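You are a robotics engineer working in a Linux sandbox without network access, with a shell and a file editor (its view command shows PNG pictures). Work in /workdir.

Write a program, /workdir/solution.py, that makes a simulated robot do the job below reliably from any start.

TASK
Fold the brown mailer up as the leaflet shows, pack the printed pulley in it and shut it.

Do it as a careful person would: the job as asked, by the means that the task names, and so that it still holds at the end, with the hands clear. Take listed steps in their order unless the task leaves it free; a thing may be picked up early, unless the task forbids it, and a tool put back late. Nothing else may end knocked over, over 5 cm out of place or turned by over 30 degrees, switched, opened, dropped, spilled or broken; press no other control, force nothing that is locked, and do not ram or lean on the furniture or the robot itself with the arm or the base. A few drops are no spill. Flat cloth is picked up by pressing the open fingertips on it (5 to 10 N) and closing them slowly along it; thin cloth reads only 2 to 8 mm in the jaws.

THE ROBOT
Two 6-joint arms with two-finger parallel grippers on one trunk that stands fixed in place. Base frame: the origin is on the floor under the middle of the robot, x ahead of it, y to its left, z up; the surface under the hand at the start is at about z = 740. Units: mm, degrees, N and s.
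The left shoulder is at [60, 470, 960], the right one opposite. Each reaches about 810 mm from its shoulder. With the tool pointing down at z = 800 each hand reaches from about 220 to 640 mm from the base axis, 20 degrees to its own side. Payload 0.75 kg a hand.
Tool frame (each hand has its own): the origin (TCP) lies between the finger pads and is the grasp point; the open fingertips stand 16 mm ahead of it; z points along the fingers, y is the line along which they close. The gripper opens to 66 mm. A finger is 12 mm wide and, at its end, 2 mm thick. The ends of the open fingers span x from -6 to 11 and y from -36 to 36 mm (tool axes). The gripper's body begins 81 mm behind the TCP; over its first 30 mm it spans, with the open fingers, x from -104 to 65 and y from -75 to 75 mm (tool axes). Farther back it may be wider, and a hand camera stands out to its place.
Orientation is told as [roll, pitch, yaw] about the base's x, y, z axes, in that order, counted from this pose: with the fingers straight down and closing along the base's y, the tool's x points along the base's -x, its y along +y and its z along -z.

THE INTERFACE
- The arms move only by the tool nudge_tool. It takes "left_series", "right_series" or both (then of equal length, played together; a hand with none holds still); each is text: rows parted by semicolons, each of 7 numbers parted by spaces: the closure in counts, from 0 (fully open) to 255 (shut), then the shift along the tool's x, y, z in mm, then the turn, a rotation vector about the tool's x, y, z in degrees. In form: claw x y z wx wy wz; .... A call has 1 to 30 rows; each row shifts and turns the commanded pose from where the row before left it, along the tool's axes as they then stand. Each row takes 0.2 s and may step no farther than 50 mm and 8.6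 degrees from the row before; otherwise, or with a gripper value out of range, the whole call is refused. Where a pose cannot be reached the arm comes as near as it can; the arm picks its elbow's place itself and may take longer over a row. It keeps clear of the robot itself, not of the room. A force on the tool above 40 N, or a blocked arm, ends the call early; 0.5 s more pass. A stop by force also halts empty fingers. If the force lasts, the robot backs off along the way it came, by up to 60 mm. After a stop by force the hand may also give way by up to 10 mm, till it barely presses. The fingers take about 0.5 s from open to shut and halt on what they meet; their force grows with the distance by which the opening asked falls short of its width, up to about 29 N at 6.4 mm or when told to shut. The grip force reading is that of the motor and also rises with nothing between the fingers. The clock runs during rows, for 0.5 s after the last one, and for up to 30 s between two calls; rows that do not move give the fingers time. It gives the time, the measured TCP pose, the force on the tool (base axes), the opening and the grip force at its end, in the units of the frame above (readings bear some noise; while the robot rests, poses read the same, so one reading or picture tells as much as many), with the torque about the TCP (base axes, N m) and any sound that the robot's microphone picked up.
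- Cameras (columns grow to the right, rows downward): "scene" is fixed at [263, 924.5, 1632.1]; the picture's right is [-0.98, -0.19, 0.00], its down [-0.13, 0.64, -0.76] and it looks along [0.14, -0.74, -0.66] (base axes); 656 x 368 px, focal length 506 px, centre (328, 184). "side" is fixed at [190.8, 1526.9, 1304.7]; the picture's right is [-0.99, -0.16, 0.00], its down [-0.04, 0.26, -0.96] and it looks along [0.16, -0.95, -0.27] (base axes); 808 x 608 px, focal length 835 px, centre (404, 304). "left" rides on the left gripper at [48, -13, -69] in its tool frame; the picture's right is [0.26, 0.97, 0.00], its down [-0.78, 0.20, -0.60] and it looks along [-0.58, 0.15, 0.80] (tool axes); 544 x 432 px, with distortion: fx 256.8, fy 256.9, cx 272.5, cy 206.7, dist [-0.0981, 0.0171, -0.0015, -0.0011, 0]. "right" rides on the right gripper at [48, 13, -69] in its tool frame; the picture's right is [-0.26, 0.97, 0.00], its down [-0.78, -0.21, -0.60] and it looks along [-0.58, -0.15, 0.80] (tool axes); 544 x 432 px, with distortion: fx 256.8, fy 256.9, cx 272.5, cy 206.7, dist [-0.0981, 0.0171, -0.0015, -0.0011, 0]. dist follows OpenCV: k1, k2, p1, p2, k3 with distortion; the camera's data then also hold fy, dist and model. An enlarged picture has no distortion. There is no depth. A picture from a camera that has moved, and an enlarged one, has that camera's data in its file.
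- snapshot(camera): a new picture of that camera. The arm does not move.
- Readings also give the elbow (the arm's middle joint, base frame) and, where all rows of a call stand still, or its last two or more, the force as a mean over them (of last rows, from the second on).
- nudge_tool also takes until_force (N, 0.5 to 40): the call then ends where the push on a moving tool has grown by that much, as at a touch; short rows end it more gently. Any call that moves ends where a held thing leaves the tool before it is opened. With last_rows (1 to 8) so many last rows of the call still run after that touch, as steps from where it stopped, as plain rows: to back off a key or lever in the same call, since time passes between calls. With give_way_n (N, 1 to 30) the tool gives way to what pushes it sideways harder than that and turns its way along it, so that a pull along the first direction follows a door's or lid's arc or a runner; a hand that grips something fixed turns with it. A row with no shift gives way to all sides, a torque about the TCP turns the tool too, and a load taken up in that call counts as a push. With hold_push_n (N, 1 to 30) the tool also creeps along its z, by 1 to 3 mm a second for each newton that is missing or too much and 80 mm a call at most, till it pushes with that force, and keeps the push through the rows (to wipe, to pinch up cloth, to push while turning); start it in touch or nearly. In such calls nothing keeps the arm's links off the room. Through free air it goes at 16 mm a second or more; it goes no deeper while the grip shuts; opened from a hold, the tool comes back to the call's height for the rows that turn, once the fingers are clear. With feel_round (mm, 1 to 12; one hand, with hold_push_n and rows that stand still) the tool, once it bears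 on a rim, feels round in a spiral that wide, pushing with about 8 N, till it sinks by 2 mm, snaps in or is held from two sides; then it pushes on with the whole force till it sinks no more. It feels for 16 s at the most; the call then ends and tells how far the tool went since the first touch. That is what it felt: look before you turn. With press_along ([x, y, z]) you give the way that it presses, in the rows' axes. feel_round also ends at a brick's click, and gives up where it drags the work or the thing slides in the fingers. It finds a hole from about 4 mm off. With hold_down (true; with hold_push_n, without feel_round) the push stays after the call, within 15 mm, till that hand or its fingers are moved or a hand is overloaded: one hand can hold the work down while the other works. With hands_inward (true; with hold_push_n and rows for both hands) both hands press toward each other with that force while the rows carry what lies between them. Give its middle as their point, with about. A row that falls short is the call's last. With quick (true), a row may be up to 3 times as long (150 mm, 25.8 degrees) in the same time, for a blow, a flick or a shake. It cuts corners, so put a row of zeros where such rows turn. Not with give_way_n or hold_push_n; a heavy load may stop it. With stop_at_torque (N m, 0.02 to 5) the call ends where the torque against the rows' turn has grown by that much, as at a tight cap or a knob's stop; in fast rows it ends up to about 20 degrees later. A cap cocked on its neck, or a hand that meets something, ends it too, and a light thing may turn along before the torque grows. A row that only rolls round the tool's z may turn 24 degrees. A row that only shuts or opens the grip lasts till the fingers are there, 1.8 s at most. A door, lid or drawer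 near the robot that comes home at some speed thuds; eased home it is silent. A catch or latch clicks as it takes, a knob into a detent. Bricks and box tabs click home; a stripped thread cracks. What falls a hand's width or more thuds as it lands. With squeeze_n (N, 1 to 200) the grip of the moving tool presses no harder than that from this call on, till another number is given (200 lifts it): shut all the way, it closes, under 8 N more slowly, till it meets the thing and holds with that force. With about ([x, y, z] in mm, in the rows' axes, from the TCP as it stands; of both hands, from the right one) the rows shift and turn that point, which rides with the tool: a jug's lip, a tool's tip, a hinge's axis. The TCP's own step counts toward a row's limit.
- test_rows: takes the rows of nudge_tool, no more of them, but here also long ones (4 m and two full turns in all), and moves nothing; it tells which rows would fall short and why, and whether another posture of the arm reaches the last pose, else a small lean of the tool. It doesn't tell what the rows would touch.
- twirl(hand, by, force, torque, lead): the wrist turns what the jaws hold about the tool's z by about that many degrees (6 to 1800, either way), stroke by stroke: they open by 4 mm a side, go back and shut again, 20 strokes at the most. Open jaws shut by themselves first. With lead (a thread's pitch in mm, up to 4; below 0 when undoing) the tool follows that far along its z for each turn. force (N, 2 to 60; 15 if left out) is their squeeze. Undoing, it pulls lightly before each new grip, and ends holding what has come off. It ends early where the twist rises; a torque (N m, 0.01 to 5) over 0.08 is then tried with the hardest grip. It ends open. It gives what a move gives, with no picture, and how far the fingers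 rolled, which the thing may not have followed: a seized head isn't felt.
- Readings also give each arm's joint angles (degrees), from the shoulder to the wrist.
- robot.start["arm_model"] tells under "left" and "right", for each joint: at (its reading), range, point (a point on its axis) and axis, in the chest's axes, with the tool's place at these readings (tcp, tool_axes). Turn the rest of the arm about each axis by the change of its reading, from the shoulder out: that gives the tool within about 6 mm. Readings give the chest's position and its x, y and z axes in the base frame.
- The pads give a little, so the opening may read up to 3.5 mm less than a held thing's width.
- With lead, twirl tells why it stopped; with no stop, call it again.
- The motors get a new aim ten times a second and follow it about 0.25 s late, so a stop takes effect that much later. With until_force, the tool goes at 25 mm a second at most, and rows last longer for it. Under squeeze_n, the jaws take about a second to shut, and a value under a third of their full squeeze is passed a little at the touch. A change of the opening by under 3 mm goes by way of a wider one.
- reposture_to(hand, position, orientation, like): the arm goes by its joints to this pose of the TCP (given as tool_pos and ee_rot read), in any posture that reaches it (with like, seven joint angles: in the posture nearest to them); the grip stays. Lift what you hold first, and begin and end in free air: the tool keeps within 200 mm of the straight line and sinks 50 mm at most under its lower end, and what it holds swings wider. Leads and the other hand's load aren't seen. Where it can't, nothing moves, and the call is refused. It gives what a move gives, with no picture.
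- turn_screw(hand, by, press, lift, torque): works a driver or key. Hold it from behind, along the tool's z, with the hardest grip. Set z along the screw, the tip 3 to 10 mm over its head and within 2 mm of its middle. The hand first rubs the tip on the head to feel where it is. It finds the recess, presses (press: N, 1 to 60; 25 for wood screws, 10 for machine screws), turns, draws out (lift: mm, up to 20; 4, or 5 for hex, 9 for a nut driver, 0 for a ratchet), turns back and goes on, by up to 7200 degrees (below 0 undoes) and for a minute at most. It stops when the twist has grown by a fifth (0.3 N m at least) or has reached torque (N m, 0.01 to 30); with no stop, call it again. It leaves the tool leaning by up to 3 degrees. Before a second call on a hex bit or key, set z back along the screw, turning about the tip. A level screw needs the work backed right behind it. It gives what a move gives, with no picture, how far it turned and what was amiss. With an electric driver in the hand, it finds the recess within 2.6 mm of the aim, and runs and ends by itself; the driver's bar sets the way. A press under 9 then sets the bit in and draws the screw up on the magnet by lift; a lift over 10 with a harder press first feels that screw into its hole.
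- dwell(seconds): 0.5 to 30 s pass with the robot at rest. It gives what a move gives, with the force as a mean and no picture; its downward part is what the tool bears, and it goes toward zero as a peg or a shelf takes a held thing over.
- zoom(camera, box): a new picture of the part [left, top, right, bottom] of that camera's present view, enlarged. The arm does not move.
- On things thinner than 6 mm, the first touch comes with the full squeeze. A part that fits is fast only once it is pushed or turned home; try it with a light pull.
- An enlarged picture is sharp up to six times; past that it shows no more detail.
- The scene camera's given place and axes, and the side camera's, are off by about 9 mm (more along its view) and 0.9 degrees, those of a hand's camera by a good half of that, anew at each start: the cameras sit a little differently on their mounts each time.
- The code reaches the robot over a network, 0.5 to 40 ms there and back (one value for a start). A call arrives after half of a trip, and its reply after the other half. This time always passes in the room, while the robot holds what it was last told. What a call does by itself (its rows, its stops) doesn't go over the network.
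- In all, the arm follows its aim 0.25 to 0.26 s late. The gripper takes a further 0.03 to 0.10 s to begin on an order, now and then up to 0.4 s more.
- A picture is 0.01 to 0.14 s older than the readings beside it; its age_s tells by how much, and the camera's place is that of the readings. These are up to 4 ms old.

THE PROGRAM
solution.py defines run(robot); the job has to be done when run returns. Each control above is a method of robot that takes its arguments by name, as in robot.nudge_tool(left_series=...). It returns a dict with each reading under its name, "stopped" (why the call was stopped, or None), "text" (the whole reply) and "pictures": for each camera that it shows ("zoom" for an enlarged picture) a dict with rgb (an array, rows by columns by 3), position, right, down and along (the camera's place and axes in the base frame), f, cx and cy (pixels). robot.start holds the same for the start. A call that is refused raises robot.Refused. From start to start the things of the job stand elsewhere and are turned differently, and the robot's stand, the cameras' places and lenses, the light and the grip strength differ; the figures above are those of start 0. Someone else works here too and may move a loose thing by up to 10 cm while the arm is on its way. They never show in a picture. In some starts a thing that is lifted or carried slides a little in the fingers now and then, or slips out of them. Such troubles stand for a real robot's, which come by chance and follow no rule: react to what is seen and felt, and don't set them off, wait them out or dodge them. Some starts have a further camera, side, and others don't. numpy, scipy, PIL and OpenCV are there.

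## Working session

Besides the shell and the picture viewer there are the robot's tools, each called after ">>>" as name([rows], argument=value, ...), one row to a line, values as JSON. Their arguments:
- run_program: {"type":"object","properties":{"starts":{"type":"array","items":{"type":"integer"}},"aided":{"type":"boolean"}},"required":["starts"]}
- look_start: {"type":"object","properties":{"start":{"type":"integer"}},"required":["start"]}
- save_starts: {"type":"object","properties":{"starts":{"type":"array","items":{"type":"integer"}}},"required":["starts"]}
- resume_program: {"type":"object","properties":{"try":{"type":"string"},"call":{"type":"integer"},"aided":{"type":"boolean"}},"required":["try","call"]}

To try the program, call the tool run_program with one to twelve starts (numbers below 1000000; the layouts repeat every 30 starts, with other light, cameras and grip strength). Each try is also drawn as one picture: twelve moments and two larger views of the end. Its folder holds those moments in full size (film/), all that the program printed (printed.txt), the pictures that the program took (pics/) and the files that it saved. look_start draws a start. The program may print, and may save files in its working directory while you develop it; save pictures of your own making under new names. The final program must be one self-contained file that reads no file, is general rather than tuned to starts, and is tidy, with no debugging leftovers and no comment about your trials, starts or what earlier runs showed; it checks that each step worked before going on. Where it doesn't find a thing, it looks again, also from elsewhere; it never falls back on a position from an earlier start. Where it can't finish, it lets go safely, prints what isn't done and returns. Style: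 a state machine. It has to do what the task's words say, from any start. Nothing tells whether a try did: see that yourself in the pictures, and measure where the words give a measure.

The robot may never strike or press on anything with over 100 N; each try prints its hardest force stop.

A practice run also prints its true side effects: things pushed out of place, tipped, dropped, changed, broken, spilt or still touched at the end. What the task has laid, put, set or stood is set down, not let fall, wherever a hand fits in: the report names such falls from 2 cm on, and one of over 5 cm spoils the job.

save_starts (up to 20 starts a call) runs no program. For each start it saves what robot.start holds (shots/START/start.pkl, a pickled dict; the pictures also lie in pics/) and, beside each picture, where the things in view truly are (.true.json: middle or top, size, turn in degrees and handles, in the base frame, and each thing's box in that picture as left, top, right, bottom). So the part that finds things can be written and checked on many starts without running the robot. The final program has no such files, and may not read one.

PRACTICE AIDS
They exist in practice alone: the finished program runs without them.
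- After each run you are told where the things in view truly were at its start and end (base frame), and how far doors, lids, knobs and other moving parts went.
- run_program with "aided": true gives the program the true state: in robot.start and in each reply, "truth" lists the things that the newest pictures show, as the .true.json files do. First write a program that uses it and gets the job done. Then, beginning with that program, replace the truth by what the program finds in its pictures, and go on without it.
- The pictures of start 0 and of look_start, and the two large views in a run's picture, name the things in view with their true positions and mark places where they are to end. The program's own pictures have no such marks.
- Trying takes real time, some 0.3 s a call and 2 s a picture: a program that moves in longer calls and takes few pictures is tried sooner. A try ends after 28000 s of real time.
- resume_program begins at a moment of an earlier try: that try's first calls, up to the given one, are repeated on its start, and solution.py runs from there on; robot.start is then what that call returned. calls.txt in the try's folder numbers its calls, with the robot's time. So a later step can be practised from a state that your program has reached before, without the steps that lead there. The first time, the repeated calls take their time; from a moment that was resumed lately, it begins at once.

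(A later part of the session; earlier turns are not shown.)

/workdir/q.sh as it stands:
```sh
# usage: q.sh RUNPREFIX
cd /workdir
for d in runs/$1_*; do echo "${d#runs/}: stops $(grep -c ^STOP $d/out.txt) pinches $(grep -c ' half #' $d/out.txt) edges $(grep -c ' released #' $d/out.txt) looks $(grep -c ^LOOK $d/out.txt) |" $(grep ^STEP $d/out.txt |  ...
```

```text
truly, parts that move: brown mailer left inner wall turns from 90 (shut) to 0 (open) degrees: 0 at the start, 0 to 109.9 on the way, 93 at the end; brown mailer right front ear turns from 90 (shut) to 0 (open) degrees: -0 at the start, -21.9 to 147.4 on the way, 89.5 at the end; brown mailer right outer wall turns from 90 (shut) to 0 (open) degrees: -0 at the start, -0.1 to 90.5 on the way, 89.5 at the end; brown mailer right wall top turns from 90 (shut) to 0 (open) degrees: 0 at the start, -1 to 98.5 on the way, 93.1 at the end; brown mailer left wall top turns from 90 (shut) to 0 (open) degrees: 0 at the start, -1.1 to 96.1 on the way, 86.2 at the end; brown mailer right inner wall turns from 90 (shut) to 0 (open) degrees: 0 at the start, 0 to 109.3 on the way, 86.1 at the end; brown mailer left front ear turns from 90 (shut) to 0 (open) degrees: -0 at the start, -23.1 to 150.4 on the way, 89.5 at the end; brown mailer left outer wall turns from 90 (shut) to 0 (open) degrees: -0 at the start, -1.2 to 90.5 on the way, 89.5 at the end

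start 734409: the program ran to its end; ended at 944 s after 471 calls; force stops 0; side effects: none; picture: runs/060_start734409/film.png
truly, at the start (base frame, mm): brown mailer middle [330.0, -1.0, 741.0], turned -90.0 degrees; printed pulley middle [509.0, 341.0, 756.0], turned -36.0 degrees; brown mailer inside top [334.0, -1.0, 743.0], turned -90.0 degrees; order tray middle [509.0, 341.0, 745.0], turned -36.0 degrees; brown mailer front wall middle [250.0, 0.0, 741.0], turned to 0.0 degrees (shut 90.0, open 0.0); brown mailer right front ear middle [251.0, -109.0, 741.0], turned to -0.0 degrees (shut 90.0, open 0.0); brown mailer right outer wall middle [330.0, -116.0, 741.0], turned to -0.0 degrees (shut 90.0, open 0.0); brown mailer right wall top middle [330.0, -146.0, 741.0], turned to 0.0 degrees (shut 90.0, open 0.0); brown mailer back wall middle [411.0, -1.0, 741.0], turned to -0.0 degrees (shut 90.0, open 0.0); brown mailer left front ear middle [252.0, 108.0, 741.0], turned to -0.0 degrees (shut 90.0, open 0.0); brown mailer right back ear middle [409.0, -110.0, 741.0], turned to 0.0 degrees (shut 90.0, open 0.0); brown mailer right inner wall middle [329.0, -175.0, 741.0], turned to 0.0 degrees (shut 90.0, open 0.0); brown mailer left outer wall middle [331.0, 114.0, 741.0], turned to -0.0 degrees (shut 90.0, open 0.0); brown mailer left inner wall middle [331.0, 173.0, 741.0], turned to 0.0 degrees (shut 90.0, open 0.0); brown mailer left wall top middle [331.0, 144.0, 741.0], turned to 0.0 degrees (shut 90.0, open 0.0); brown mailer left back ear middle [410.0, 107.0, 741.0], turned to 0.0 degrees (shut 90.0, open 0.0)
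truly, at the end (base frame, mm): brown mailer middle [360.0, -24.0, 741.0], turned -95.0 degrees; printed pulley middle [369.0, -27.0, 755.0], turned -126.0 degrees; brown mailer inside top [364.0, -24.0, 743.0], turned -95.0 degrees; brown mailer right wall top middle [352.0, -109.0, 794.0], turned to 91.0 degrees (shut 90.0, open 0.0); brown mailer left wall top middle [369.0, 61.0, 795.0], turned to 89.3 degrees (shut 90.0, open 0.0); brown mailer right front ear middle [322.0, -106.0, 767.0], turned to 89.5 degrees (shut 90.0, open 0.0); brown mailer left front ear middle [338.0, 64.0, 767.0], turned to 89.5 degrees (shut 90.0, open 0.0); brown mailer right lid wing middle [353.0, -100.0, 773.0], turned to 90.8 degrees (shut 90.0, open 0.0); brown mailer right outer wall middle [352.0, -112.0, 768.0], turned to 89.5 degrees (shut 90.0, open 0.0); brown mailer left outer wall middle [369.0, 64.0, 768.0], turned to 89.5 degrees (shut 90.0, open 0.0); brown mailer left lid wing middle [368.0, 52.0, 773.0], turned to 93.1 degrees (shut 90.0, open 0.0); brown mailer right inner wall middle [353.0, -105.0, 768.0], turned to 88.2 degrees (shut 90.0, open 0.0); brown mailer left inner wall middle [368.0, 57.0, 769.0], turned to 89.9 degrees (shut 90.0, open 0.0); brown mailer right back ear middle [382.0, -112.0, 766.0], turned to 89.5 degrees (shut 90.0, open 0.0); brown mailer left back ear middle [398.0, 58.0, 766.0], turned to 89.5 degrees (shut 90.0, open 0.0); brown mailer lid middle [361.0, -24.0, 792.0], turned to 91.1 degrees (shut 90.0, open 0.0)
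truly, parts that move: brown mailer front wall turns from 90 (shut) to 0 (open) degrees: 0 at the start, 0 to 143.7 on the way, 88.9 at the end; brown mailer right front ear turns from 90 (shut) to 0 (open) degrees: -0 at the start, -20.9 to 147.9 on the way, 89.5 at the end; brown mailer right outer wall turns from 90 (shut) to 0 (open) degrees: -0 at the start, -0.1 to 90.5 on the way, 89.5 at the end; brown mailer right wall top turns from 90 (shut) to 0 (open) degrees: 0 at the start, -0.9 to 98.6 on the way, 91 at the end; brown mailer back wall turns from 90 (shut) to 0 (open) degrees: -0 at the start, -0 to 91.5 on the way, 91.4 at the end; brown mailer left front ear turns from 90 (shut) to 0 (open) degrees: -0 at the start, -22.3 to 148.6 on the way, 89.5 at the end; brown mailer right back ear turns from 90 (shut) to 0 (open) degrees: 0 at the start, -27.8 to 143.2 on the way, 89.5 at the end; brown mailer right inner wall turns from 90 (shut) to 0 (open) degrees: 0 at the start, 0 to 109.9 on the way, 88.2 at the end

start 4240: the program ran to its end; ended at 990 s after 486 calls; force stops 0; side effects: none; picture: runs/060_start4240/film.png
truly, at the start (base frame, mm): brown mailer middle [298.0, 44.0, 741.0], turned -87.0 degrees; printed pulley middle [494.0, 281.0, 756.0], turned 41.0 degrees; brown mailer inside top [302.0, 45.0, 743.0], turned -87.0 degrees; brown mailer left inner wall middle [288.0, 218.0, 741.0], turned to 0.0 degrees (shut 90.0, open 0.0); brown mailer left wall top middle [290.0, 189.0, 741.0], turned to 0.0 degrees (shut 90.0, open 0.0); brown mailer left back ear middle [371.0, 157.0, 741.0], turned to 0.0 degrees (shut 90.0, open 0.0); brown mailer left outer wall middle [292.0, 159.0, 741.0], turned to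 -0.0 degrees (shut 90.0, open 0.0); order tray middle [494.0, 281.0, 745.0], turned 41.0 degrees; brown mailer left lid wing middle [453.0, 150.0, 741.0], turned to 0.0 degrees (shut 90.0, open 0.0); brown mailer right outer wall middle [305.0, -71.0, 741.0], turned to -0.0 degrees (shut 90.0, open 0.0); brown mailer left front ear middle [213.0, 148.0, 741.0], turned to -0.0 degrees (shut 90.0, open 0.0); brown mailer right front ear middle [226.0, -69.0, 741.0], turned to -0.0 degrees (shut 90.0, open 0.0); brown mailer right wall top middle [307.0, -100.0, 741.0], turned to 0.0 degrees (shut 90.0, open 0.0); brown mailer front wall middle [218.0, 40.0, 741.0], turned to -0.0 degrees (shut 90.0, open 0.0); brown mailer right inner wall middle [309.0, -130.0, 741.0], turned to 0.0 degrees (shut 90.0, open 0.0); brown mailer right back ear middle [384.0, -59.0, 741.0], turned to 0.0 degrees (shut 90.0, open 0.0)
truly, at the end (base frame, mm): brown mailer middle [360.0, -17.0, 741.0], turned -86.0 degrees; printed pulley middle [367.0, -21.0, 755.0], turned -49.0 degrees; brown mailer inside top [364.0, -16.0, 743.0], turned -86.0 degrees; brown mailer left wall top middle [355.0, 68.0, 795.0], turned to 86.7 degrees (shut 90.0, open 0.0); brown mailer right wall top middle [365.0, -102.0, 794.0], turned to 90.9 degrees (shut 90.0, open 0.0); brown mailer left outer wall middle [354.0, 72.0, 768.0], turned to 89.5 degrees (shut 90.0, open 0.0); brown mailer left front ear middle [324.0, 66.0, 767.0], turned to 89.5 degrees (shut 90.0, open 0.0); brown mailer right front ear middle [335.0, -104.0, 767.0], turned to 89.5 degrees (shut 90.0, open 0.0); brown mailer left lid wing middle [355.0, 59.0, 773.0], turned to 93.2 degrees (shut 90.0, open 0.0); brown mailer left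 inner wall middle [355.0, 65.0, 769.0], turned to 92.5 degrees (shut 90.0, open 0.0); brown mailer right lid wing middle [365.0, -93.0, 773.0], turned to 92.1 degrees (shut 90.0, open 0.0); brown mailer right outer wall middle [366.0, -105.0, 768.0], turned to 89.5 degrees (shut 90.0, open 0.0); brown mailer right inner wall middle [365.0, -98.0, 768.0], turned to 88.3 degrees (shut 90.0, open 0.0); brown mailer left back ear middle [384.0, 70.0, 766.0], turned to 89.5 degrees (shut 90.0, open 0.0); brown mailer right back ear middle [395.0, -100.0, 766.0], turned to 89.5 degrees (shut 90.0, open 0.0); brown mailer lid middle [360.0, -17.0, 792.0], turned to 91.1 degrees (shut 90.0, open 0.0)
truly, parts that move: brown mailer left inner wall turns from 90 (shut) to 0 (open) degrees: 0 at the start, 0 to 110.6 on the way, 92.5 at the end; brown mailer left wall top turns from 90 (shut) to 0 (open) degrees: 0 at the start, -1 to 92.7 on the way, 86.7 at the end; brown mailer left back ear turns from 90 (shut) to 0 (open) degrees: 0 at the start, -23.7 to 145.1 on the way, 89.5 at the end; brown mailer left outer wall turns from 90 (shut) to 0 (open) degrees: -0 at the start, -0.8 to 90.5 on the way, 89.5 at the end; brown mailer left lid wing turns from 90 (shut) to 0 (open) degrees: 0 at the start, -0.1 to 156.2 on the way, 93.2 at the end; brown mailer right outer wall turns from 90 (shut) to 0 (open) degrees: -0 at the start, -1.6 to 90.5 on the way, 89.5 at the end; brown mailer left front ear turns from 90 (shut) to 0 (open) degrees: -0 at the start, -12.3 to 148.8 on the way, 89.5 at the end; brown mailer right front ear turns from 90 (shut) to 0 (open) degrees: -0 at the start, -14.9 to 145.2 on the way, 89.5 at the end

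start 888881: the program ran to its end; ended at 975 s after 471 calls; force stops 0; side effects: none; picture: runs/060_start888881/film.png
truly, at the start (base frame, mm): brown mailer middle [282.0, 23.0, 741.0], turned -114.0 degrees; printed pulley middle [491.0, 320.0, 756.0], turned -172.0 degrees; brown mailer inside top [286.0, 21.0, 743.0], turned -114.0 degrees; brown mailer back wall middle [356.0, -10.0, 741.0], turned to -0.0 degrees (shut 90.0, open 0.0); brown mailer right back ear middle [311.0, -108.0, 741.0], turned to 0.0 degrees (shut 90.0, open 0.0); brown mailer right lid wing middle [390.0, -130.0, 741.0], turned to 0.0 degrees (shut 90.0, open 0.0); brown mailer lid middle [428.0, -41.0, 741.0], turned to -0.0 degrees (shut 90.0, open 0.0); brown mailer right outer wall middle [236.0, -82.0, 741.0], turned to -0.0 degrees (shut 90.0, open 0.0); brown mailer right wall top middle [224.0, -110.0, 741.0], turned to 0.0 degrees (shut 90.0, open 0.0); brown mailer tuck flap middle [497.0, -72.0, 741.0], turned to -0.0 degrees (shut 90.0, open 0.0); brown mailer right inner wall middle [212.0, -136.0, 741.0], turned to 0.0 degrees (shut 90.0, open 0.0); brown mailer left back ear middle [399.0, 90.0, 741.0], turned to 0.0 degrees (shut 90.0, open 0.0); brown mailer left lid wing middle [468.0, 46.0, 741.0], turned to 0.0 degrees (shut 90.0, open 0.0); brown mailer front wall middle [209.0, 55.0, 741.0], turned to 0.0 degrees (shut 90.0, open 0.0); brown mailer left outer wall middle [329.0, 128.0, 741.0], turned to -0.0 degrees (shut 90.0, open 0.0); order tray middle [491.0, 320.0, 745.0], turned -172.0 degrees
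truly, at the end (base frame, mm): brown mailer middle [370.0, -27.0, 741.0], turned -98.0 degrees; printed pulley middle [380.0, -30.0, 755.0], turned 98.0 degrees; brown mailer inside top [374.0, -27.0, 743.0], turned -98.0 degrees; brown mailer right wall top middle [359.0, -111.0, 794.0], turned to 94.5 degrees (shut 90.0, open 0.0); brown mailer left wall top middle [381.0, 58.0, 795.0], turned to 87.2 degrees (shut 90.0, open 0.0); brown mailer right lid wing middle [360.0, -102.0, 773.0], turned to 91.3 degrees (shut 90.0, open 0.0); brown mailer right outer wall middle [358.0, -114.0, 768.0], turned to 89.5 degrees (shut 90.0, open 0.0); brown mailer right inner wall middle [359.0, -107.0, 768.0], turned to 84.7 degrees (shut 90.0, open 0.0); brown mailer left front ear middle [351.0, 62.0, 767.0], turned to 89.5 degrees (shut 90.0, open 0.0); brown mailer left outer wall middle [382.0, 61.0, 768.0], turned to 89.5 degrees (shut 90.0, open 0.0); brown mailer left lid wing middle [380.0, 49.0, 773.0], turned to 93.5 degrees (shut 90.0, open 0.0); brown mailer left inner wall middle [381.0, 54.0, 769.0], turned to 92.0 degrees (shut 90.0, open 0.0); brown mailer right back ear middle [389.0, -115.0, 766.0], turned to 89.5 degrees (shut 90.0, open 0.0); brown mailer left back ear middle [411.0, 54.0, 766.0], turned to 89.5 degrees (shut 90.0, open 0.0); brown mailer lid middle [370.0, -27.0, 792.0], turned to 91.1 degrees (shut 90.0, open 0.0); brown mailer front wall middle [316.0, -19.0, 768.0], turned to 89.0 degrees (shut 90.0, open 0.0)
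truly, parts that move: brown mailer back wall turns from 90 (shut) to 0 (open) degrees: -0 at the start, -0 to 91.5 on the way, 91.4 at the end; brown mailer right back ear turns from 90 (shut) to 0 (open) degrees: 0 at the start, -28.9 to 143.7 on the way, 89.5 at the end; brown mailer right lid wing turns from 90 (shut) to 0 (open) degrees: 0 at the start, -10.7 to 153.2 on the way, 91.3 at the end; brown mailer lid turns from 90 (shut) to 0 (open) degrees: -0 at the start, -0.1 to 91.1 on the way, 91.1 at the end; brown mailer right outer wall turns from 90 (shut) to 0 (open) degrees: -0 at the start, -0.1 to 90.5 on the way, 89.5 at the end; brown mailer right wall top turns from 90 (shut) to 0 (open) degrees: 0 at the start, -1 to 98.6 on the way, 94.5 at the end; brown mailer tuck flap turns from 90 (shut) to 0 (open) degrees: -0 at the start, -15.6 to 122.1 on the way, 88.4 at the end; brown mailer right inner wall turns from 90 (shut) to 0 (open) degrees: 0 at the start, 0 to 109.4 on the way, 84.7 at the end

start 123433: the program ran to its end; ended at 941 s after 463 calls; force stops 0; side effects: none; picture: runs/060_start123433/film.png
truly, at the start (base frame, mm): brown mailer middle [365.0, -38.0, 741.0], turned -92.0 degrees; printed pulley middle [452.0, 311.0, 756.0], turned 83.0 degrees; brown mailer inside top [369.0, -38.0, 743.0], turned -92.0 degrees; brown mailer front wall middle [285.0, -34.0, 741.0], turned to 0.0 degrees (shut 90.0, open 0.0); brown mailer right outer wall middle [361.0, -153.0, 741.0], turned to -0.0 degrees (shut 90.0, open 0.0); brown mailer right front ear middle [282.0, -143.0, 741.0], turned to -0.0 degrees (shut 90.0, open 0.0); brown mailer right wall top middle [360.0, -182.0, 741.0], turned to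 0.0 degrees (shut 90.0, open 0.0); brown mailer back wall middle [446.0, -41.0, 741.0], turned to -0.0 degrees (shut 90.0, open 0.0); brown mailer right back ear middle [440.0, -149.0, 741.0], turned to 0.0 degrees (shut 90.0, open 0.0); brown mailer right inner wall middle [358.0, -212.0, 741.0], turned to 0.0 degrees (shut 90.0, open 0.0); brown mailer left outer wall middle [370.0, 77.0, 741.0], turned to -0.0 degrees (shut 90.0, open 0.0); brown mailer left front ear middle [291.0, 74.0, 741.0], turned to -0.0 degrees (shut 90.0, open 0.0); brown mailer left back ear middle [449.0, 67.0, 741.0], turned to 0.0 degrees (shut 90.0, open 0.0); brown mailer lid middle [525.0, -44.0, 741.0], turned to -0.0 degrees (shut 90.0, open 0.0); brown mailer left wall top middle [371.0, 107.0, 741.0], turned to 0.0 degrees (shut 90.0, open 0.0); brown mailer right lid wing middle [522.0, -140.0, 741.0], turned to 0.0 degrees (shut 90.0, open 0.0)
truly, at the end (base frame, mm): brown mailer middle [376.0, -24.0, 742.0], turned -100.0 degrees; printed pulley middle [383.0, -27.0, 755.0], turned -9.0 degrees; brown mailer inside top [380.0, -25.0, 743.0], turned -100.0 degrees; brown mailer right wall top middle [362.0, -108.0, 794.0], turned to 95.1 degrees (shut 90.0, open 0.0); brown mailer left wall top middle [390.0, 60.0, 795.0], turned to 87.1 degrees (shut 90.0, open 0.0); brown mailer right front ear middle [331.0, -103.0, 767.0], turned to 89.5 degrees (shut 90.0, open 0.0); brown mailer left front ear middle [359.0, 65.0, 767.0], turned to 89.5 degrees (shut 90.0, open 0.0); brown mailer right lid wing middle [363.0, -100.0, 773.0], turned to 90.7 degrees (shut 90.0, open 0.0); brown mailer right outer wall middle [361.0, -111.0, 768.0], turned to 89.5 degrees (shut 90.0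, open 0.0); brown mailer right inner wall middle [362.0, -105.0, 768.0], turned to 85.2 degrees (shut 90.0, open 0.0); brown mailer left lid wing middle [389.0, 51.0, 773.0], turned to 92.7 degrees (shut 90.0, open 0.0); brown mailer left outer wall middle [391.0, 63.0, 768.0], turned to 89.5 degrees (shut 90.0, open 0.0); brown mailer left inner wall middle [389.0, 56.0, 769.0], turned to 92.1 degrees (shut 90.0, open 0.0); brown mailer right back ear middle [391.0, -113.0, 766.0], turned to 89.5 degrees (shut 90.0, open 0.0); brown mailer left back ear middle [419.0, 55.0, 766.0], turned to 89.5 degrees (shut 90.0, open 0.0); brown mailer lid middle [376.0, -24.0, 792.0], turned to 91.1 degrees (shut 90.0, open 0.0)
truly, parts that move: brown mailer front wall turns from 90 (shut) to 0 (open) degrees: 0 at the start, 0 to 143.6 on the way, 89 at the end; brown mailer right outer wall turns from 90 (shut) to 0 (open) degrees: -0 at the start, -0.1 to 90.5 on the way, 89.5 at the end; brown mailer right front ear turns from 90 (shut) to 0 (open) degrees: -0 at the start, -20.8 to 147.5 on the way, 89.5 at the end; brown mailer right wall top turns from 90 (shut) to 0 (open) degrees: 0 at the start, -1 to 98.5 on the way, 95.1 at the end; brown mailer back wall turns from 90 (shut) to 0 (open) degrees: -0 at the start, -0 to 91.5 on the way, 91.4 at the end; brown mailer right back ear turns from 90 (shut) to 0 (open) degrees: 0 at the start, -25.6 to 144.2 on the way, 89.5 at the end; brown mailer right inner wall turns from 90 (shut) to 0 (open) degrees: 0 at the start, 0 to 110.5 on the way, 85.2 at the end; brown mailer left outer wall turns from 90 (shut) to 0 (open) degrees: -0 at the start, -1.1 to 90.5 on the way, 89.5 at the end

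start 9014: the program ran to its end; ended at 930 s after 449 calls; force stops 0; side effects: none; picture: runs/060_start9014/film.png
truly, at the start (base frame, mm): brown mailer middle [257.0, -7.0, 741.0], turned -92.0 degrees; printed pulley middle [449.0, 318.0, 756.0], turned 101.0 degrees; brown mailer inside top [261.0, -7.0, 743.0], turned -92.0 degrees; order tray middle [449.0, 318.0, 745.0], turned 101.0 degrees; brown mailer back wall middle [338.0, -10.0, 741.0], turned to -0.0 degrees (shut 90.0, open 0.0); brown mailer right back ear middle [333.0, -118.0, 741.0], turned to 0.0 degrees (shut 90.0, open 0.0); brown mailer lid middle [417.0, -12.0, 741.0], turned to -0.0 degrees (shut 90.0, open 0.0); brown mailer right lid wing middle [415.0, -108.0, 741.0], turned to 0.0 degrees (shut 90.0, open 0.0); brown mailer right outer wall middle [254.0, -122.0, 741.0], turned to -0.0 degrees (shut 90.0, open 0.0); brown mailer right wall top middle [253.0, -152.0, 741.0], turned to 0.0 degrees (shut 90.0, open 0.0); brown mailer tuck flap middle [492.0, -14.0, 741.0], turned to -0.0 degrees (shut 90.0, open 0.0); brown mailer left back ear middle [340.0, 99.0, 741.0], turned to 0.0 degrees (shut 90.0, open 0.0); brown mailer left lid wing middle [421.0, 84.0, 741.0], turned to 0.0 degrees (shut 90.0, open 0.0); brown mailer right inner wall middle [252.0, -181.0, 741.0], turned to 0.0 degrees (shut 90.0, open 0.0); brown mailer front wall middle [177.0, -5.0, 741.0], turned to 0.0 degrees (shut 90.0, open 0.0); brown mailer left outer wall middle [261.0, 108.0, 741.0], turned to -0.0 degrees (shut 90.0, open 0.0)
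truly, at the end (base frame, mm): brown mailer middle [370.0, -15.0, 741.0], turned -92.0 degrees; printed pulley middle [379.0, -19.0, 755.0], turned 13.0 degrees; brown mailer inside top [374.0, -15.0, 743.0], turned -92.0 degrees; brown mailer left wall top middle [373.0, 70.0, 794.0], turned to 91.7 degrees (shut 90.0, open 0.0); brown mailer right wall top middle [367.0, -100.0, 794.0], turned to 92.8 degrees (shut 90.0, open 0.0); brown mailer left front ear middle [342.0, 72.0, 767.0], turned to 89.5 degrees (shut 90.0, open 0.0); brown mailer right front ear middle [336.0, -99.0, 767.0], turned to 89.5 degrees (shut 90.0, open 0.0); brown mailer left outer wall middle [373.0, 74.0, 768.0], turned to 89.5 degrees (shut 90.0, open 0.0); brown mailer left lid wing middle [373.0, 61.0, 773.0], turned to 94.0 degrees (shut 90.0, open 0.0); brown mailer right lid wing middle [367.0, -91.0, 773.0], turned to 91.9 degrees (shut 90.0, open 0.0); brown mailer right outer wall middle [366.0, -103.0, 768.0], turned to 89.5 degrees (shut 90.0, open 0.0); brown mailer left inner wall middle [373.0, 67.0, 768.0], turned to 87.6 degrees (shut 90.0, open 0.0); brown mailer right inner wall middle [367.0, -96.0, 768.0], turned to 86.5 degrees (shut 90.0, open 0.0); brown mailer left back ear middle [403.0, 69.0, 766.0], turned to 89.5 degrees (shut 90.0, open 0.0); brown mailer right back ear middle [396.0, -101.0, 766.0], turned to 89.5 degrees (shut 90.0, open 0.0); brown mailer lid middle [370.0, -15.0, 792.0], turned to 91.1 degrees (shut 90.0, open 0.0)
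truly, parts that move: brown mailer back wall turns from 90 (shut) to 0 (open) degrees: -0 at the start, -0 to 91.5 on the way, 91.4 at the end; brown mailer right back ear turns from 90 (shut) to 0 (open) degrees: 0 at the start, -24.1 to 140.3 on the way, 89.5 at the end; brown mailer lid turns from 90 (shut) to 0 (open) degrees: -0 at the start, -0.1 to 91.1 on the way, 91.1 at the end; brown mailer right lid wing turns from 90 (shut) to 0 (open) degrees: 0 at the start, -9.2 to 154.2 on the way, 91.9 at the end; brown mailer right outer wall turns from 90 (shut) to 0 (open) degrees: -0 at the start, -0.1 to 90.5 on the way, 89.5 at the end; brown mailer right wall top turns from 90 (shut) to 0 (open) degrees: 0 at the start, -1 to 98 on the way, 92.8 at the end; brown mailer tuck flap turns from 90 (shut) to 0 (open) degrees: -0 at the start, -14.8 to 119.5 on the way, 88.5 at the end; brown mailer left back ear turns from 90 (shut) to 0 (open) degrees: 0 at the start, -25.2 to 143.1 on the way, 89.5 at the end

start 60018: the program ran to its end; ended at 1153 s after 557 calls; force stops 0; side effects: none; picture: runs/060_start60018/film.png
truly, at the start (base frame, mm): brown mailer middle [300.0, -10.0, 741.0], turned -106.0 degrees; printed pulley middle [296.0, 298.0, 756.0], turned 68.0 degrees; brown mailer inside top [304.0, -11.0, 743.0], turned -106.0 degrees; order tray middle [296.0, 298.0, 745.0], turned 68.0 degrees; brown mailer left inner wall middle [348.0, 157.0, 741.0], turned to 0.0 degrees (shut 90.0, open 0.0); brown mailer left wall top middle [340.0, 129.0, 741.0], turned to 0.0 degrees (shut 90.0, open 0.0); brown mailer left outer wall middle [332.0, 100.0, 741.0], turned to -0.0 degrees (shut 90.0, open 0.0); brown mailer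 left back ear middle [406.0, 72.0, 741.0], turned to 0.0 degrees (shut 90.0, open 0.0); brown mailer right outer wall middle [268.0, -121.0, 741.0], turned to -0.0 degrees (shut 90.0, open 0.0); brown mailer front wall middle [223.0, 12.0, 741.0], turned to 0.0 degrees (shut 90.0, open 0.0); brown mailer back wall middle [378.0, -33.0, 741.0], turned to -0.0 degrees (shut 90.0, open 0.0); brown mailer right front ear middle [194.0, -93.0, 741.0], turned to -0.0 degrees (shut 90.0, open 0.0); brown mailer right wall top middle [260.0, -149.0, 741.0], turned to 0.0 degrees (shut 90.0, open 0.0); brown mailer right back ear middle [346.0, -136.0, 741.0], turned to 0.0 degrees (shut 90.0, open 0.0); brown mailer left front ear middle [254.0, 116.0, 741.0], turned to -0.0 degrees (shut 90.0, open 0.0); brown mailer right inner wall middle [252.0, -178.0, 741.0], turned to 0.0 degrees (shut 90.0, open 0.0)
truly, at the end (base frame, mm): brown mailer middle [371.0, -28.0, 741.0], turned -97.0 degrees; printed pulley middle [380.0, -30.0, 755.0], turned -20.0 degrees; brown mailer inside top [375.0, -29.0, 743.0], turned -97.0 degrees; brown mailer right wall top middle [360.0, -113.0, 794.0], turned to 93.3 degrees (shut 90.0, open 0.0); brown mailer left wall top middle [382.0, 56.0, 795.0], turned to 88.0 degrees (shut 90.0, open 0.0); brown mailer right front ear middle [330.0, -109.0, 767.0], turned to 89.5 degrees (shut 90.0, open 0.0); brown mailer right lid wing middle [361.0, -104.0, 773.0], turned to 91.7 degrees (shut 90.0, open 0.0); brown mailer left front ear middle [352.0, 60.0, 767.0], turned to 89.5 degrees (shut 90.0, open 0.0); brown mailer right outer wall middle [360.0, -116.0, 768.0], turned to 89.5 degrees (shut 90.0, open 0.0); brown mailer right inner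 wall middle [361.0, -109.0, 768.0], turned to 85.9 degrees (shut 90.0, open 0.0); brown mailer left lid wing middle [381.0, 47.0, 773.0], turned to 92.8 degrees (shut 90.0, open 0.0); brown mailer left outer wall middle [383.0, 59.0, 768.0], turned to 89.5 degrees (shut 90.0, open 0.0); brown mailer left inner wall middle [382.0, 52.0, 769.0], turned to 91.2 degrees (shut 90.0, open 0.0); brown mailer right back ear middle [390.0, -117.0, 766.0], turned to 89.5 degrees (shut 90.0, open 0.0); brown mailer left back ear middle [412.0, 52.0, 766.0], turned to 89.5 degrees (shut 90.0, open 0.0); brown mailer lid middle [372.0, -28.0, 792.0], turned to 91.1 degrees (shut 90.0, open 0.0)
truly, parts that move: brown mailer left inner wall turns from 90 (shut) to 0 (open) degrees: 0 at the start, 0 to 110.4 on the way, 91.2 at the end; brown mailer left wall top turns from 90 (shut) to 0 (open) degrees: 0 at the start, -1 to 97.2 on the way, 88 at the end; brown mailer left outer wall turns from 90 (shut) to 0 (open) degrees: -0 at the start, -0.7 to 90.5 on the way, 89.5 at the end; brown mailer left back ear turns from 90 (shut) to 0 (open) degrees: 0 at the start, -29.1 to 143.8 on the way, 89.5 at the end; brown mailer right outer wall turns from 90 (shut) to 0 (open) degrees: -0 at the start, -0.1 to 90.5 on the way, 89.5 at the end; brown mailer front wall turns from 90 (shut) to 0 (open) degrees: 0 at the start, 0 to 139.9 on the way, 88.9 at the end; brown mailer back wall turns from 90 (shut) to 0 (open) degrees: -0 at the start, -0 to 91.5 on the way, 91.4 at the end; brown mailer right front ear turns from 90 (shut) to 0 (open) degrees: -0 at the start, -10.7 to 151.4 on the way, 89.5 at the end

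start 777019: the program ran to its end; ended at 1002 s after 504 calls; force stops 0; side effects: none; picture: runs/060_start777019/film.png
truly, at the start (base frame, mm): brown mailer middle [362.0, -54.0, 741.0], turned -87.0 degrees; printed pulley middle [619.0, 280.0, 756.0], turned -22.0 degrees; brown mailer inside top [366.0, -54.0, 743.0], turned -87.0 degrees; brown mailer front wall middle [282.0, -58.0, 741.0], turned to 0.0 degrees (shut 90.0, open 0.0); brown mailer right front ear middle [288.0, -166.0, 741.0], turned to -0.0 degrees (shut 90.0, open 0.0); brown mailer right outer wall middle [368.0, -169.0, 741.0], turned to -0.0 degrees (shut 90.0, open 0.0); brown mailer right wall top middle [369.0, -199.0, 741.0], turned to 0.0 degrees (shut 90.0, open 0.0); brown mailer left front ear middle [278.0, 51.0, 741.0], turned to -0.0 degrees (shut 90.0, open 0.0); brown mailer right inner wall middle [370.0, -228.0, 741.0], turned to 0.0 degrees (shut 90.0, open 0.0); brown mailer back wall middle [443.0, -50.0, 741.0], turned to -0.0 degrees (shut 90.0, open 0.0); brown mailer left outer wall middle [357.0, 61.0, 741.0], turned to -0.0 degrees (shut 90.0, open 0.0); brown mailer right back ear middle [446.0, -159.0, 741.0], turned to 0.0 degrees (shut 90.0, open 0.0); brown mailer left wall top middle [355.0, 91.0, 741.0], turned to 0.0 degrees (shut 90.0, open 0.0); brown mailer left back ear middle [436.0, 58.0, 741.0], turned to 0.0 degrees (shut 90.0, open 0.0); brown mailer left inner wall middle [354.0, 120.0, 741.0], turned to 0.0 degrees (shut 90.0, open 0.0); brown mailer lid middle [521.0, -46.0, 741.0], turned to -0.0 degrees (shut 90.0, open 0.0)
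truly, at the end (base frame, mm): brown mailer middle [368.0, -18.0, 741.0], turned -94.0 degrees; printed pulley middle [373.0, -22.0, 755.0], turned 53.0 degrees; brown mailer inside top [372.0, -18.0, 743.0], turned -94.0 degrees; brown mailer left wall top middle [374.0, 67.0, 795.0], turned to 82.0 degrees (shut 90.0, open 0.0); brown mailer right wall top middle [362.0, -103.0, 795.0], turned to 88.4 degrees (shut 90.0, open 0.0); brown mailer right front ear middle [332.0, -101.0, 767.0], turned to 89.5 degrees (shut 90.0, open 0.0); brown mailer left front ear middle [343.0, 69.0, 767.0], turned to 89.5 degrees (shut 90.0, open 0.0); brown mailer left outer wall middle [374.0, 70.0, 768.0], turned to 89.5 degrees (shut 90.0, open 0.0); brown mailer right lid wing middle [363.0, -95.0, 773.0], turned to 90.7 degrees (shut 90.0, open 0.0); brown mailer left lid wing middle [373.0, 58.0, 773.0], turned to 93.0 degrees (shut 90.0, open 0.0); brown mailer right outer wall middle [362.0, -106.0, 768.0], turned to 89.5 degrees (shut 90.0, open 0.0); brown mailer left inner wall middle [373.0, 63.0, 769.0], turned to 97.2 degrees (shut 90.0, open 0.0); brown mailer right inner wall middle [363.0, -99.0, 769.0], turned to 90.8 degrees (shut 90.0, open 0.0); brown mailer left back ear middle [403.0, 65.0, 766.0], turned to 89.5 degrees (shut 90.0, open 0.0); brown mailer right back ear middle [392.0, -105.0, 766.0], turned to 89.5 degrees (shut 90.0, open 0.0); brown mailer lid middle [368.0, -18.0, 792.0], turned to 91.1 degrees (shut 90.0, open 0.0)
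truly, parts that move: brown mailer front wall turns from 90 (shut) to 0 (open) degrees: 0 at the start, 0 to 140.5 on the way, 88.9 at the end; brown mailer right front ear turns from 90 (shut) to 0 (open) degrees: -0 at the start, -12.2 to 148.2 on the way, 89.5 at the end; brown mailer right outer wall turns from 90 (shut) to 0 (open) degrees: -0 at the start, -0.1 to 90.5 on the way, 89.5 at the end; brown mailer right wall top turns from 90 (shut) to 0 (open) degrees: 0 at the start, -1.1 to 92 on the way, 88.4 at the end; brown mailer left front ear turns from 90 (shut) to 0 (open) degrees: -0 at the start, -14.7 to 146.9 on the way, 89.5 at the end; brown mailer right inner wall turns from 90 (shut) to 0 (open) degrees: 0 at the start, 0 to 109.5 on the way, 90.8 at the end; brown mailer back wall turns from 90 (shut) to 0 (open) degrees: -0 at the start, -0 to 91.5 on the way, 91.4 at the end; brown mailer left outer wall turns from 90 (shut) to 0 (open) degrees: -0 at the start, -1 to 90.5 on the way, 89.5 at the end
```

```bash
cd /workdir; sh q.sh 060; echo; grep -v '^match' runs/060_start1020/out.txt | cut -c1-170 | tail -50
```

```text
060_start1020: stops 0 pinches 0 edges 0 looks 5 | 5 move the mailer within reach | Not done: raise the front wall, fold the front wall, fold the back wall, fold the right ears, fold t 0
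060_start123433: stops 3 pinches 3 edges 2 looks 15 | | 1
060_start302: stops 3 pinches 6 edges 2 looks 15 | | 1
060_start4240: stops 2 pinches 2 edges 6 looks 16 | 2 move the mailer within reach | 1
060_start50011: stops 8 pinches 7 edges 2 looks 19 | 5 move the mailer within reach | Trouble: right hand out of reach, approached as far as the arm can Trouble: stopped in row 1 (right hand): the force on the tool passed its limit at 48 N (the readings Trouble: stopped in row 1 (right hand): the force on the tool passed its limit at 48 N (the readings Not done: move the mailer within reach, shut the lid 0
060_start60018: stops 3 pinches 13 edges 2 looks 18 | 2 move the mailer within reach 2 roll the left side | 1
060_start734409: stops 3 pinches 3 edges 4 looks 15 | | 1
060_start777019: stops 3 pinches 6 edges 6 looks 15 | | 1
060_start888881: stops 3 pinches 5 edges 2 looks 16 | 2 move the mailer within reach | 1
060_start9014: stops 2 pinches 2 edges 2 looks 15 | | 1

mount 0.9545454545454546
mount 0.9848484848484849
cal [391.7, -22.9, -20.6] 0.39
cal [391.5, -23.8, -20.3] 0.39
cal [392.4, -24.5, -20.1] 0.41
cal [393.1, -24.5, -20.1] 0.44
cal [391.3, -24.4, -19.9] 0.54
cal [390.6, -24.3, -19.9] 0.57
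cal [391.1, -24.2, -20.0] 0.59
work [array([364, -20, -5]), array([364, -20, -5])] [548 295 744]
STEP move the mailer within reach
   drag #32 L [-7 69 6] lag [-4 -2.6 -1.1] R [-1.3 -69 6] lag [0.3 0.4 -0.7] 
   drag #33 L [-17 70 6] lag [-5 -5 -0.9] R [-2.6 -69 5] lag [0.4 -0.3 -0.1] 
   drag #34 L [-31 66 6] lag [-1.9 -3 -1.1] R [-2.1 -69 5] lag [-1.3 -0.8 -0.3] 
   drag #35 L [-42 60 7] lag [-1.6 0.6 -1.5] R [-2.4 -69 6] lag [-2.2 -0.5 -0.8] 
   drag #36 L [-54 55 7] lag [-0.4 2.2 -1.6] R [-4 -70 5] lag [-1.9 0.3 0.2] 
   dragged #36 L [-54 55 7] lag [-0.4 2.2 -1.6] R [-4 -70 5] lag [-1.9 0.3 0.2] 
LOOK #40 1.00 (384 -22 -15)  
STEP move the mailer within reach
   drag #43 L [-4 70 6] lag [-4 -2.5 -0.9] R [1.6 -68 5] lag [-2.7 -0.6 -0.2] 
   drag #44 L [-15 70 6] lag [-1.0 -4 -0.8] R [-0.3 -69 5] lag [-1.8 0.1 -0.1] 
   drag #45 L [-21 68 6] lag [-2.2 -3 -1.2] R [-1.4 -70 5] lag [-1.8 -0.0 -0.1] 
   drag #46 L [-29 64 7] lag [-2.2 -0.4 -1.8] R [-2.6 -71 5] lag [-1.6 1.3 -0.1] 
   drag #47 L [-40 61 7] lag [0.7 1.1 -1.5] R [-5 -71 6] lag [-0.5 0.8 -0.5] 
   dragged #47 L [-40 61 7] lag [0.7 1.1 -1.5] R [-5 -71 6] lag [-0.5 0.8 -0.5] 
LOOK #51 1.00 (375 -21 -12)  
STEP move the mailer within reach
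   drag #54 L [-3 68 6] lag [-1.5 0.0 -0.9] R [2.9 -69 5] lag [-2.9 0.5 -0.2] 
   drag #55 L [-6 70 6] lag [-4 -2.5 -0.6] R [2.2 -67 6] lag [-2.2 -0.8 -0.9] 
   drag #56 L [-10 70 6] lag [-4 -3 -1.0] R [1.0 -68 5] lag [-1.1 -0.0 0.1] 
   drag #57 L [-16 69 6] lag [-3 -2.4 -1.4] R [0.0 -69 5] lag [-0.2 0.5 0.2] 
   drag #58 L [-23 67 6] lag [-0.8 -0.7 -1.3] R [-1.6 -68 5] lag [1.3 0.5 -0.4] 
   dragged #58 L [-23 67 6] lag [-0.8 -0.7 -1.3] R [-1.6 -68 5] lag [1.3 0.5 -0.4] 
LOOK #62 1.00 (370 -21 -11)  
STEP move the mailer within reach
   drag #65 L [-2.4 68 6] lag [-0.8 -0.4 -0.5] R [1.0 -68 5] lag [-0.5 -0.3 -0.5] 
   drag #66 L [-4 70 5] lag [-2.2 -2.0 -0.5] R [0.4 -67 5] lag [0.7 -0.6 -0.1] 
   drag #67 L [-7 70 7] lag [-2.5 -2.1 -1.6] R [1.0 -67 5] lag [0.8 -0.4 -0.4] 
   drag #68 L [-10 70 6] lag [-2.5 -2.2 -0.9] R [0.5 -67 5] lag [1.8 -0.2 0.2] 
   drag #69 L [-14 67 6] lag [-1.3 -0.2 -1.4] R [0.9 -67 5] lag [1.9 -0.1 -0.3] 
   dragged #69 L [-14 67 6] lag [-1.3 -0.2 -1.4] R [0.9 -67 5] lag [1.9 -0.1 -0.3] 
LOOK #73 1.00 (370 -20 -10)  
STEP look the mailer over
cal [370.1, -20.6, -9.8] 0.32
cal [370.6, -19.0, -10.2] 0.34
LOOK #82 1.00 (371 -19 -10)  
STEP move the mailer within reach
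Not done: raise the front wall, fold the front wall, fold the back wall, fold the right ears, fold the left ears, straighten the walls, roll the left side, roll the right
```

```bash
cd /workdir; grep -n -E 'STOP|Trouble|STEP|LOOK' runs/060_start50011/out.txt | tail -24 | cut -c1-170; sed -n '/STEP shut the lid/,$p' runs/060_start50011/out.txt | head -60 | cut -c1-150
```

```text
212:LOOK #397 0.98 (371 -18 -5) lw=97 
213:STEP pack the pulley
219:LOOK #417 0.99 (371 -17 -5)  
220:STEP fold the flap
225:LOOK #439 0.99 (372 -17 -5) flap=51 
226:STEP shut the lid
240:STOP stopped in row 1 (left hand): the held thing left the tool; 
245:STOP stopped in row 1 (left hand): the held thing left the tool; 
248:STOP stopped in row 2 (left hand): the held thing left the tool; 
262:STOP stopped in row 5 (left hand): the held thing left the tool; 
263:LOOK #487 0.99 (292 -75 -6) lid=23 flap=82 
264:LOOK #490 0.98 (292 -75 -6) lid=21 flap=65 
265:STEP move the mailer within reach
267:Trouble: right hand out of reach, approached as far as the arm can
268:LOOK #502 0.99 (315 -75 2)  
269:STEP move the mailer within reach
272:STOP stopped in row 1 (right hand): the force on the tool passed 
273:Trouble: stopped in row 1 (right hand): the force on the tool passed its limit at 48 N (the readings are from after the stop); the commanded pose is now the measured 
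274:LOOK #521 0.99 (332 -64 5) flap=76 
275:STEP move the mailer within reach
278:STOP stopped in row 1 (right hand): the force on the tool passed 
279:Trouble: stopped in row 1 (right hand): the force on the tool passed its limit at 48 N (the readings are from after the stop); the commanded pose is now the measured 
280:LOOK #539 0.99 (343 -52 8)  
281:STEP move the mailer within reach
STEP shut the lid
   rim #443 R [6 -82 56] lag [-1.0 -2.8 -0.2] 
   f[1.3 -1.7 -2.3] #449 L [39 -37 170] lag [-1.1 -1.4 -2.6] 
   f[1.6 -2.4 -3] #450 L [27 -36 154] lag [-0.8 -1.5 -2.0] 
   f[2.6 -3 -3] #451 L [20 -38 141] lag [4 -0.2 0.4] 
   f[2.3 -2.9 -5] #452 L [22 -40 137] lag [-1.1 1.6 -4] 
   f[1.3 -1.8 -4] #453 L [18 -39 125] lag [-3 0.6 0.4] 
   f[1.0 -1.8 -6] #454 L [10 -38 121] lag [-2.4 -0.1 -4] 
   f[0.7 -2.3 -8] #455 L [5 -36 114] lag [-5 -1.5 -5] 
   f[0.6 -2.7 -7] #456 L [-3 -35 97] lag [-1.8 -3 4] 
   f[0.5 -3 -5] #457 L [-9 -34 89] lag [-1.1 -4 4] 
   f[0.3 -3 -4] #458 L [-13 -35 83] lag [-1.4 -2.8 3] 
anchored left None
anchored right None
STOP stopped in row 1 (left hand): the held thing left the tool; 
   f[-0.4 -1.4 -3.0] #462 L [-17 -43 83] lag [1.6 5 -0.4] 
   before #462 L [-17 -43 83] lag [1.6 5 -0.4] R [0.3 -82 55] lag [5 -2.3 0.9] 
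anchored left None
anchored right None
STOP stopped in row 1 (left hand): the held thing left the tool; 
anchored left None
anchored right None
STOP stopped in row 2 (left hand): the held thing left the tool; 
   f[-2.3 -0.1 -5] #469 L [-9 -40 87] lag [-10 2.2 -9] 
   f[-3 0.0 -10] #470 L [-16 -40 83] lag [-8 2.3 -12] 
   f[-6 2.2 -12] #471 L [-18 -40 82] lag [-14 2.2 -9] 
   in #471 L [-18 -40 82] lag [-14 2.2 -9] R [-0.1 -80 55] lag [5 -5 1.4] 
   f[-8 4 -11] #472 L [-22 -37 81] lag [-21 -1.0 -11] 
   f[-9 3 -13] #473 L [-22 -37 81] lag [-22 -1.0 -17] 
   f[-8 1.3 -17] #474 L [-22 -37 81] lag [-23 -0.6 -24] 
   f[-6 -0.8 -20] #475 L [-22 -37 80] lag [-24 -1.0 -27] 
   f[-5 -1.9 -21] #476 L [-21 -38 79] lag [-25 -0.3 -29] 
   f[-4 -2.6 -21] #477 L [-21 -37 78] lag [-25 -0.7 -29] 
   shut #479 L [-26 -30 87] lag [-19 -8 5] R [-8 -74 55] lag [13 -10 1.4] 
anchored left None
anchored right None
STOP stopped in row 5 (left hand): the held thing left the tool; 
LOOK #487 0.99 (292 -75 -6) lid=23 flap=82 
LOOK #490 0.98 (292 -75 -6) lid=21 flap=65 
STEP move the mailer within reach
  # 493 right hand out of reach, approached as far as the arm can row 2 (row 2: the arm would meet the robot's body; short by 7.0 mm and 0.0 degrees)
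Trouble: right hand out of reach, approached as far as the arm can
LOOK #502 0.99 (315 -75 2)  
STEP move the mailer within reach
anchored left None
anchored right None
STOP stopped in row 1 (right hand): the force on the tool passed 
Trouble: stopped in row 1 (right hand): the force on the tool passed its limit at 48 N (the readings are from after the stop); the commanded pose is n
LOOK #521 0.99 (332 -64 5) flap=76 
STEP move the mailer within reach
anchored left None
anchored right None
STOP stopped in row 1 (right hand): the force on the tool passed 
Trouble: stopped in row 1 (right hand): the force on the tool passed its limit at 48 N (the readings are from after the stop); the commanded pose is n
LOOK #539 0.99 (343 -52 8)  
STEP move the mailer within reach
Not done: move the mailer within reach, shut the lid
```

```bash
cd /workdir; sh q.sh 058; for d in runs/058_* runs/060_*; do echo "== $d"; awk '/^STEP/{s=$0} /^STOP/{print "  ",s,"|",p,"|",substr($0,14,50)} /#[0-9]+/{match($0,/#[0-9]+/); p=substr($0,RSTART,RLENGTH)}' $d/out.txt; done 2>&1 | cut -c1-130
```

```text
058_start60: stops 2 pinches 2 edges 2 looks 16 | 2 move the mailer within reach | 1
058_start63: stops 5 pinches 8 edges 2 looks 15 | | 1
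058_start64: stops 3 pinches 3 edges 2 looks 17 | 3 move the mailer within reach | 1
058_start65: stops 3 pinches 8 edges 2 looks 15 | | 1
058_start66: stops 3 pinches 2 edges 2 looks 16 | 2 move the mailer within reach | 1
058_start72: stops 3 pinches 2 edges 7 looks 15 | | 1
058_start75: stops 2 pinches 4 edges 2 looks 16 | 2 move the mailer within reach | 1
058_start76: stops 2 pinches 7 edges 2 looks 15 | | 1
058_start77: stops 3 pinches 5 edges 2 looks 15 | | 1
058_start97: stops 3 pinches 5 edges 9 looks 19 | 4 move the mailer within reach 2 raise the front wall | Trouble: the right front ear is not in the grip 1
== runs/058_start60
   STEP roll the left side | #257 | in row 4 (left hand): the held thing left the tool
   STEP shut the lid | #433 | in row 1 (left hand): the held thing left the tool
== runs/058_start63
   STEP roll the left side | #246 | in row 6 (left hand): the held thing left the tool
   STEP roll the right side | #314 | in row 6 (right hand): the held thing left the too
   STEP shut the lid | #453 | in row 2 (left hand): the held thing left the tool
   STEP shut the lid | #457 | in row 1 (left hand): the held thing left the tool
   STEP shut the lid | #464 | in row 2 (left hand): the held thing left the tool
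== runs/058_start64
   STEP roll the left side | #266 | in row 4 (left hand): the held thing left the tool
   STEP roll the right side | #311 | in row 6 (right hand): the held thing left the too
   STEP shut the lid | #441 | in row 1 (left hand): the held thing left the tool
== runs/058_start65
   STEP roll the left side | #245 | in row 4 (left hand): the held thing left the tool
   STEP roll the right side | #305 | in row 6 (right hand): the held thing left the too
   STEP shut the lid | #447 | in row 2 (left hand): the held thing left the tool
== runs/058_start66
   STEP roll the left side | #255 | in row 6 (left hand): the held thing left the tool
   STEP roll the right side | #301 | in row 6 (right hand): the held thing left the too
   STEP shut the lid | #423 | in row 2 (left hand): the held thing left the tool
== runs/058_start72
   STEP roll the left side | #295 | in row 4 (left hand): the held thing left the tool
   STEP roll the right side | #338 | in row 4 (right hand): the held thing left the too
   STEP shut the lid | #462 | in row 2 (left hand): the held thing left the tool
== runs/058_start75
   STEP roll the right side | #306 | in row 6 (right hand): the held thing left the too
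   STEP shut the lid | #433 | in row 2 (left hand): the held thing left the tool
== runs/058_start76
   STEP roll the left side | #243 | in row 6 (left hand): the held thing left the tool
   STEP roll the right side | #300 | in row 6 (right hand): the held thing left the too
== runs/058_start77
   STEP roll the left side | #245 | in row 6 (left hand): the held thing left the tool
   STEP roll the right side | #303 | in row 6 (right hand): the held thing left the too
   STEP shut the lid | #428 | in row 2 (left hand): the held thing left the tool
== runs/058_start97
   STEP roll the left side | #329 | in row 6 (left hand): the held thing left the tool
   STEP roll the right side | #394 | in row 4 (right hand): the held thing left the too
   STEP shut the lid | #527 | in row 2 (left hand): the held thing left the tool
== runs/060_start1020
== runs/060_start123433
   STEP roll the left side | #243 | in row 6 (left hand): the held thing left the tool
   STEP roll the right side | #302 | in row 6 (right hand): the held thing left the too
   STEP shut the lid | #445 | in row 2 (left hand): the held thing left the tool
== runs/060_start302
   STEP roll the left side | #240 | in row 6 (left hand): the held thing left the tool
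   STEP roll the right side | #309 | in row 6 (right hand): the held thing left the too
   STEP shut the lid | #454 | in row 2 (left hand): the held thing left the tool
== runs/060_start4240
   STEP roll the left side | #286 | in row 4 (left hand): the held thing left the tool
   STEP shut the lid | #468 | in row 2 (left hand): the held thing left the tool
== runs/060_start50011
   STEP roll the left side | #245 | in row 6 (left hand): the held thing left the tool
   STEP roll the right side | #319 | in row 6 (right hand): the held thing left the too
   STEP shut the lid | #458 | in row 1 (left hand): the held thing left the tool
   STEP shut the lid | #462 | in row 1 (left hand): the held thing left the tool
   STEP shut the lid | #462 | in row 2 (left hand): the held thing left the tool
   STEP shut the lid | #479 | in row 5 (left hand): the held thing left the tool
   STEP move the mailer within reach | #502 | in row 1 (right hand): the force on the tool passe
   STEP move the mailer within reach | #521 | in row 1 (right hand): the force on the tool passe
== runs/060_start60018
   STEP roll the left side | #256 | in row 6 (left hand): the held thing left the tool
   STEP roll the right side | #396 | in row 6 (right hand): the held thing left the too
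   STEP shut the lid | #538 | in row 2 (left hand): the held thing left the tool
== runs/060_start734409
   STEP roll the left side | #258 | in row 6 (left hand): the held thing left the tool
   STEP roll the right side | #315 | in row 4 (right hand): the held thing left the too
   STEP shut the lid | #452 | in row 1 (left hand): the held thing left the tool
== runs/060_start777019
   STEP roll the left side | #277 | in row 5 (left hand): the held thing left the tool
   STEP roll the right side | #348 | in row 6 (right hand): the held thing left the too
   STEP shut the lid | #480 | in row 1 (left hand): the held thing left the tool
== runs/060_start888881
   STEP roll the left side | #252 | in row 6 (left hand): the held thing left the tool
   STEP roll the right side | #316 | in row 6 (right hand): the held thing left the too
   STEP shut the lid | #452 | in row 2 (left hand): the held thing left the tool
== runs/060_start9014
   STEP roll the right side | #294 | in row 4 (right hand): the held thing left the too
   STEP shut the lid | #431 | in row 2 (left hand): the held thing left the tool
```

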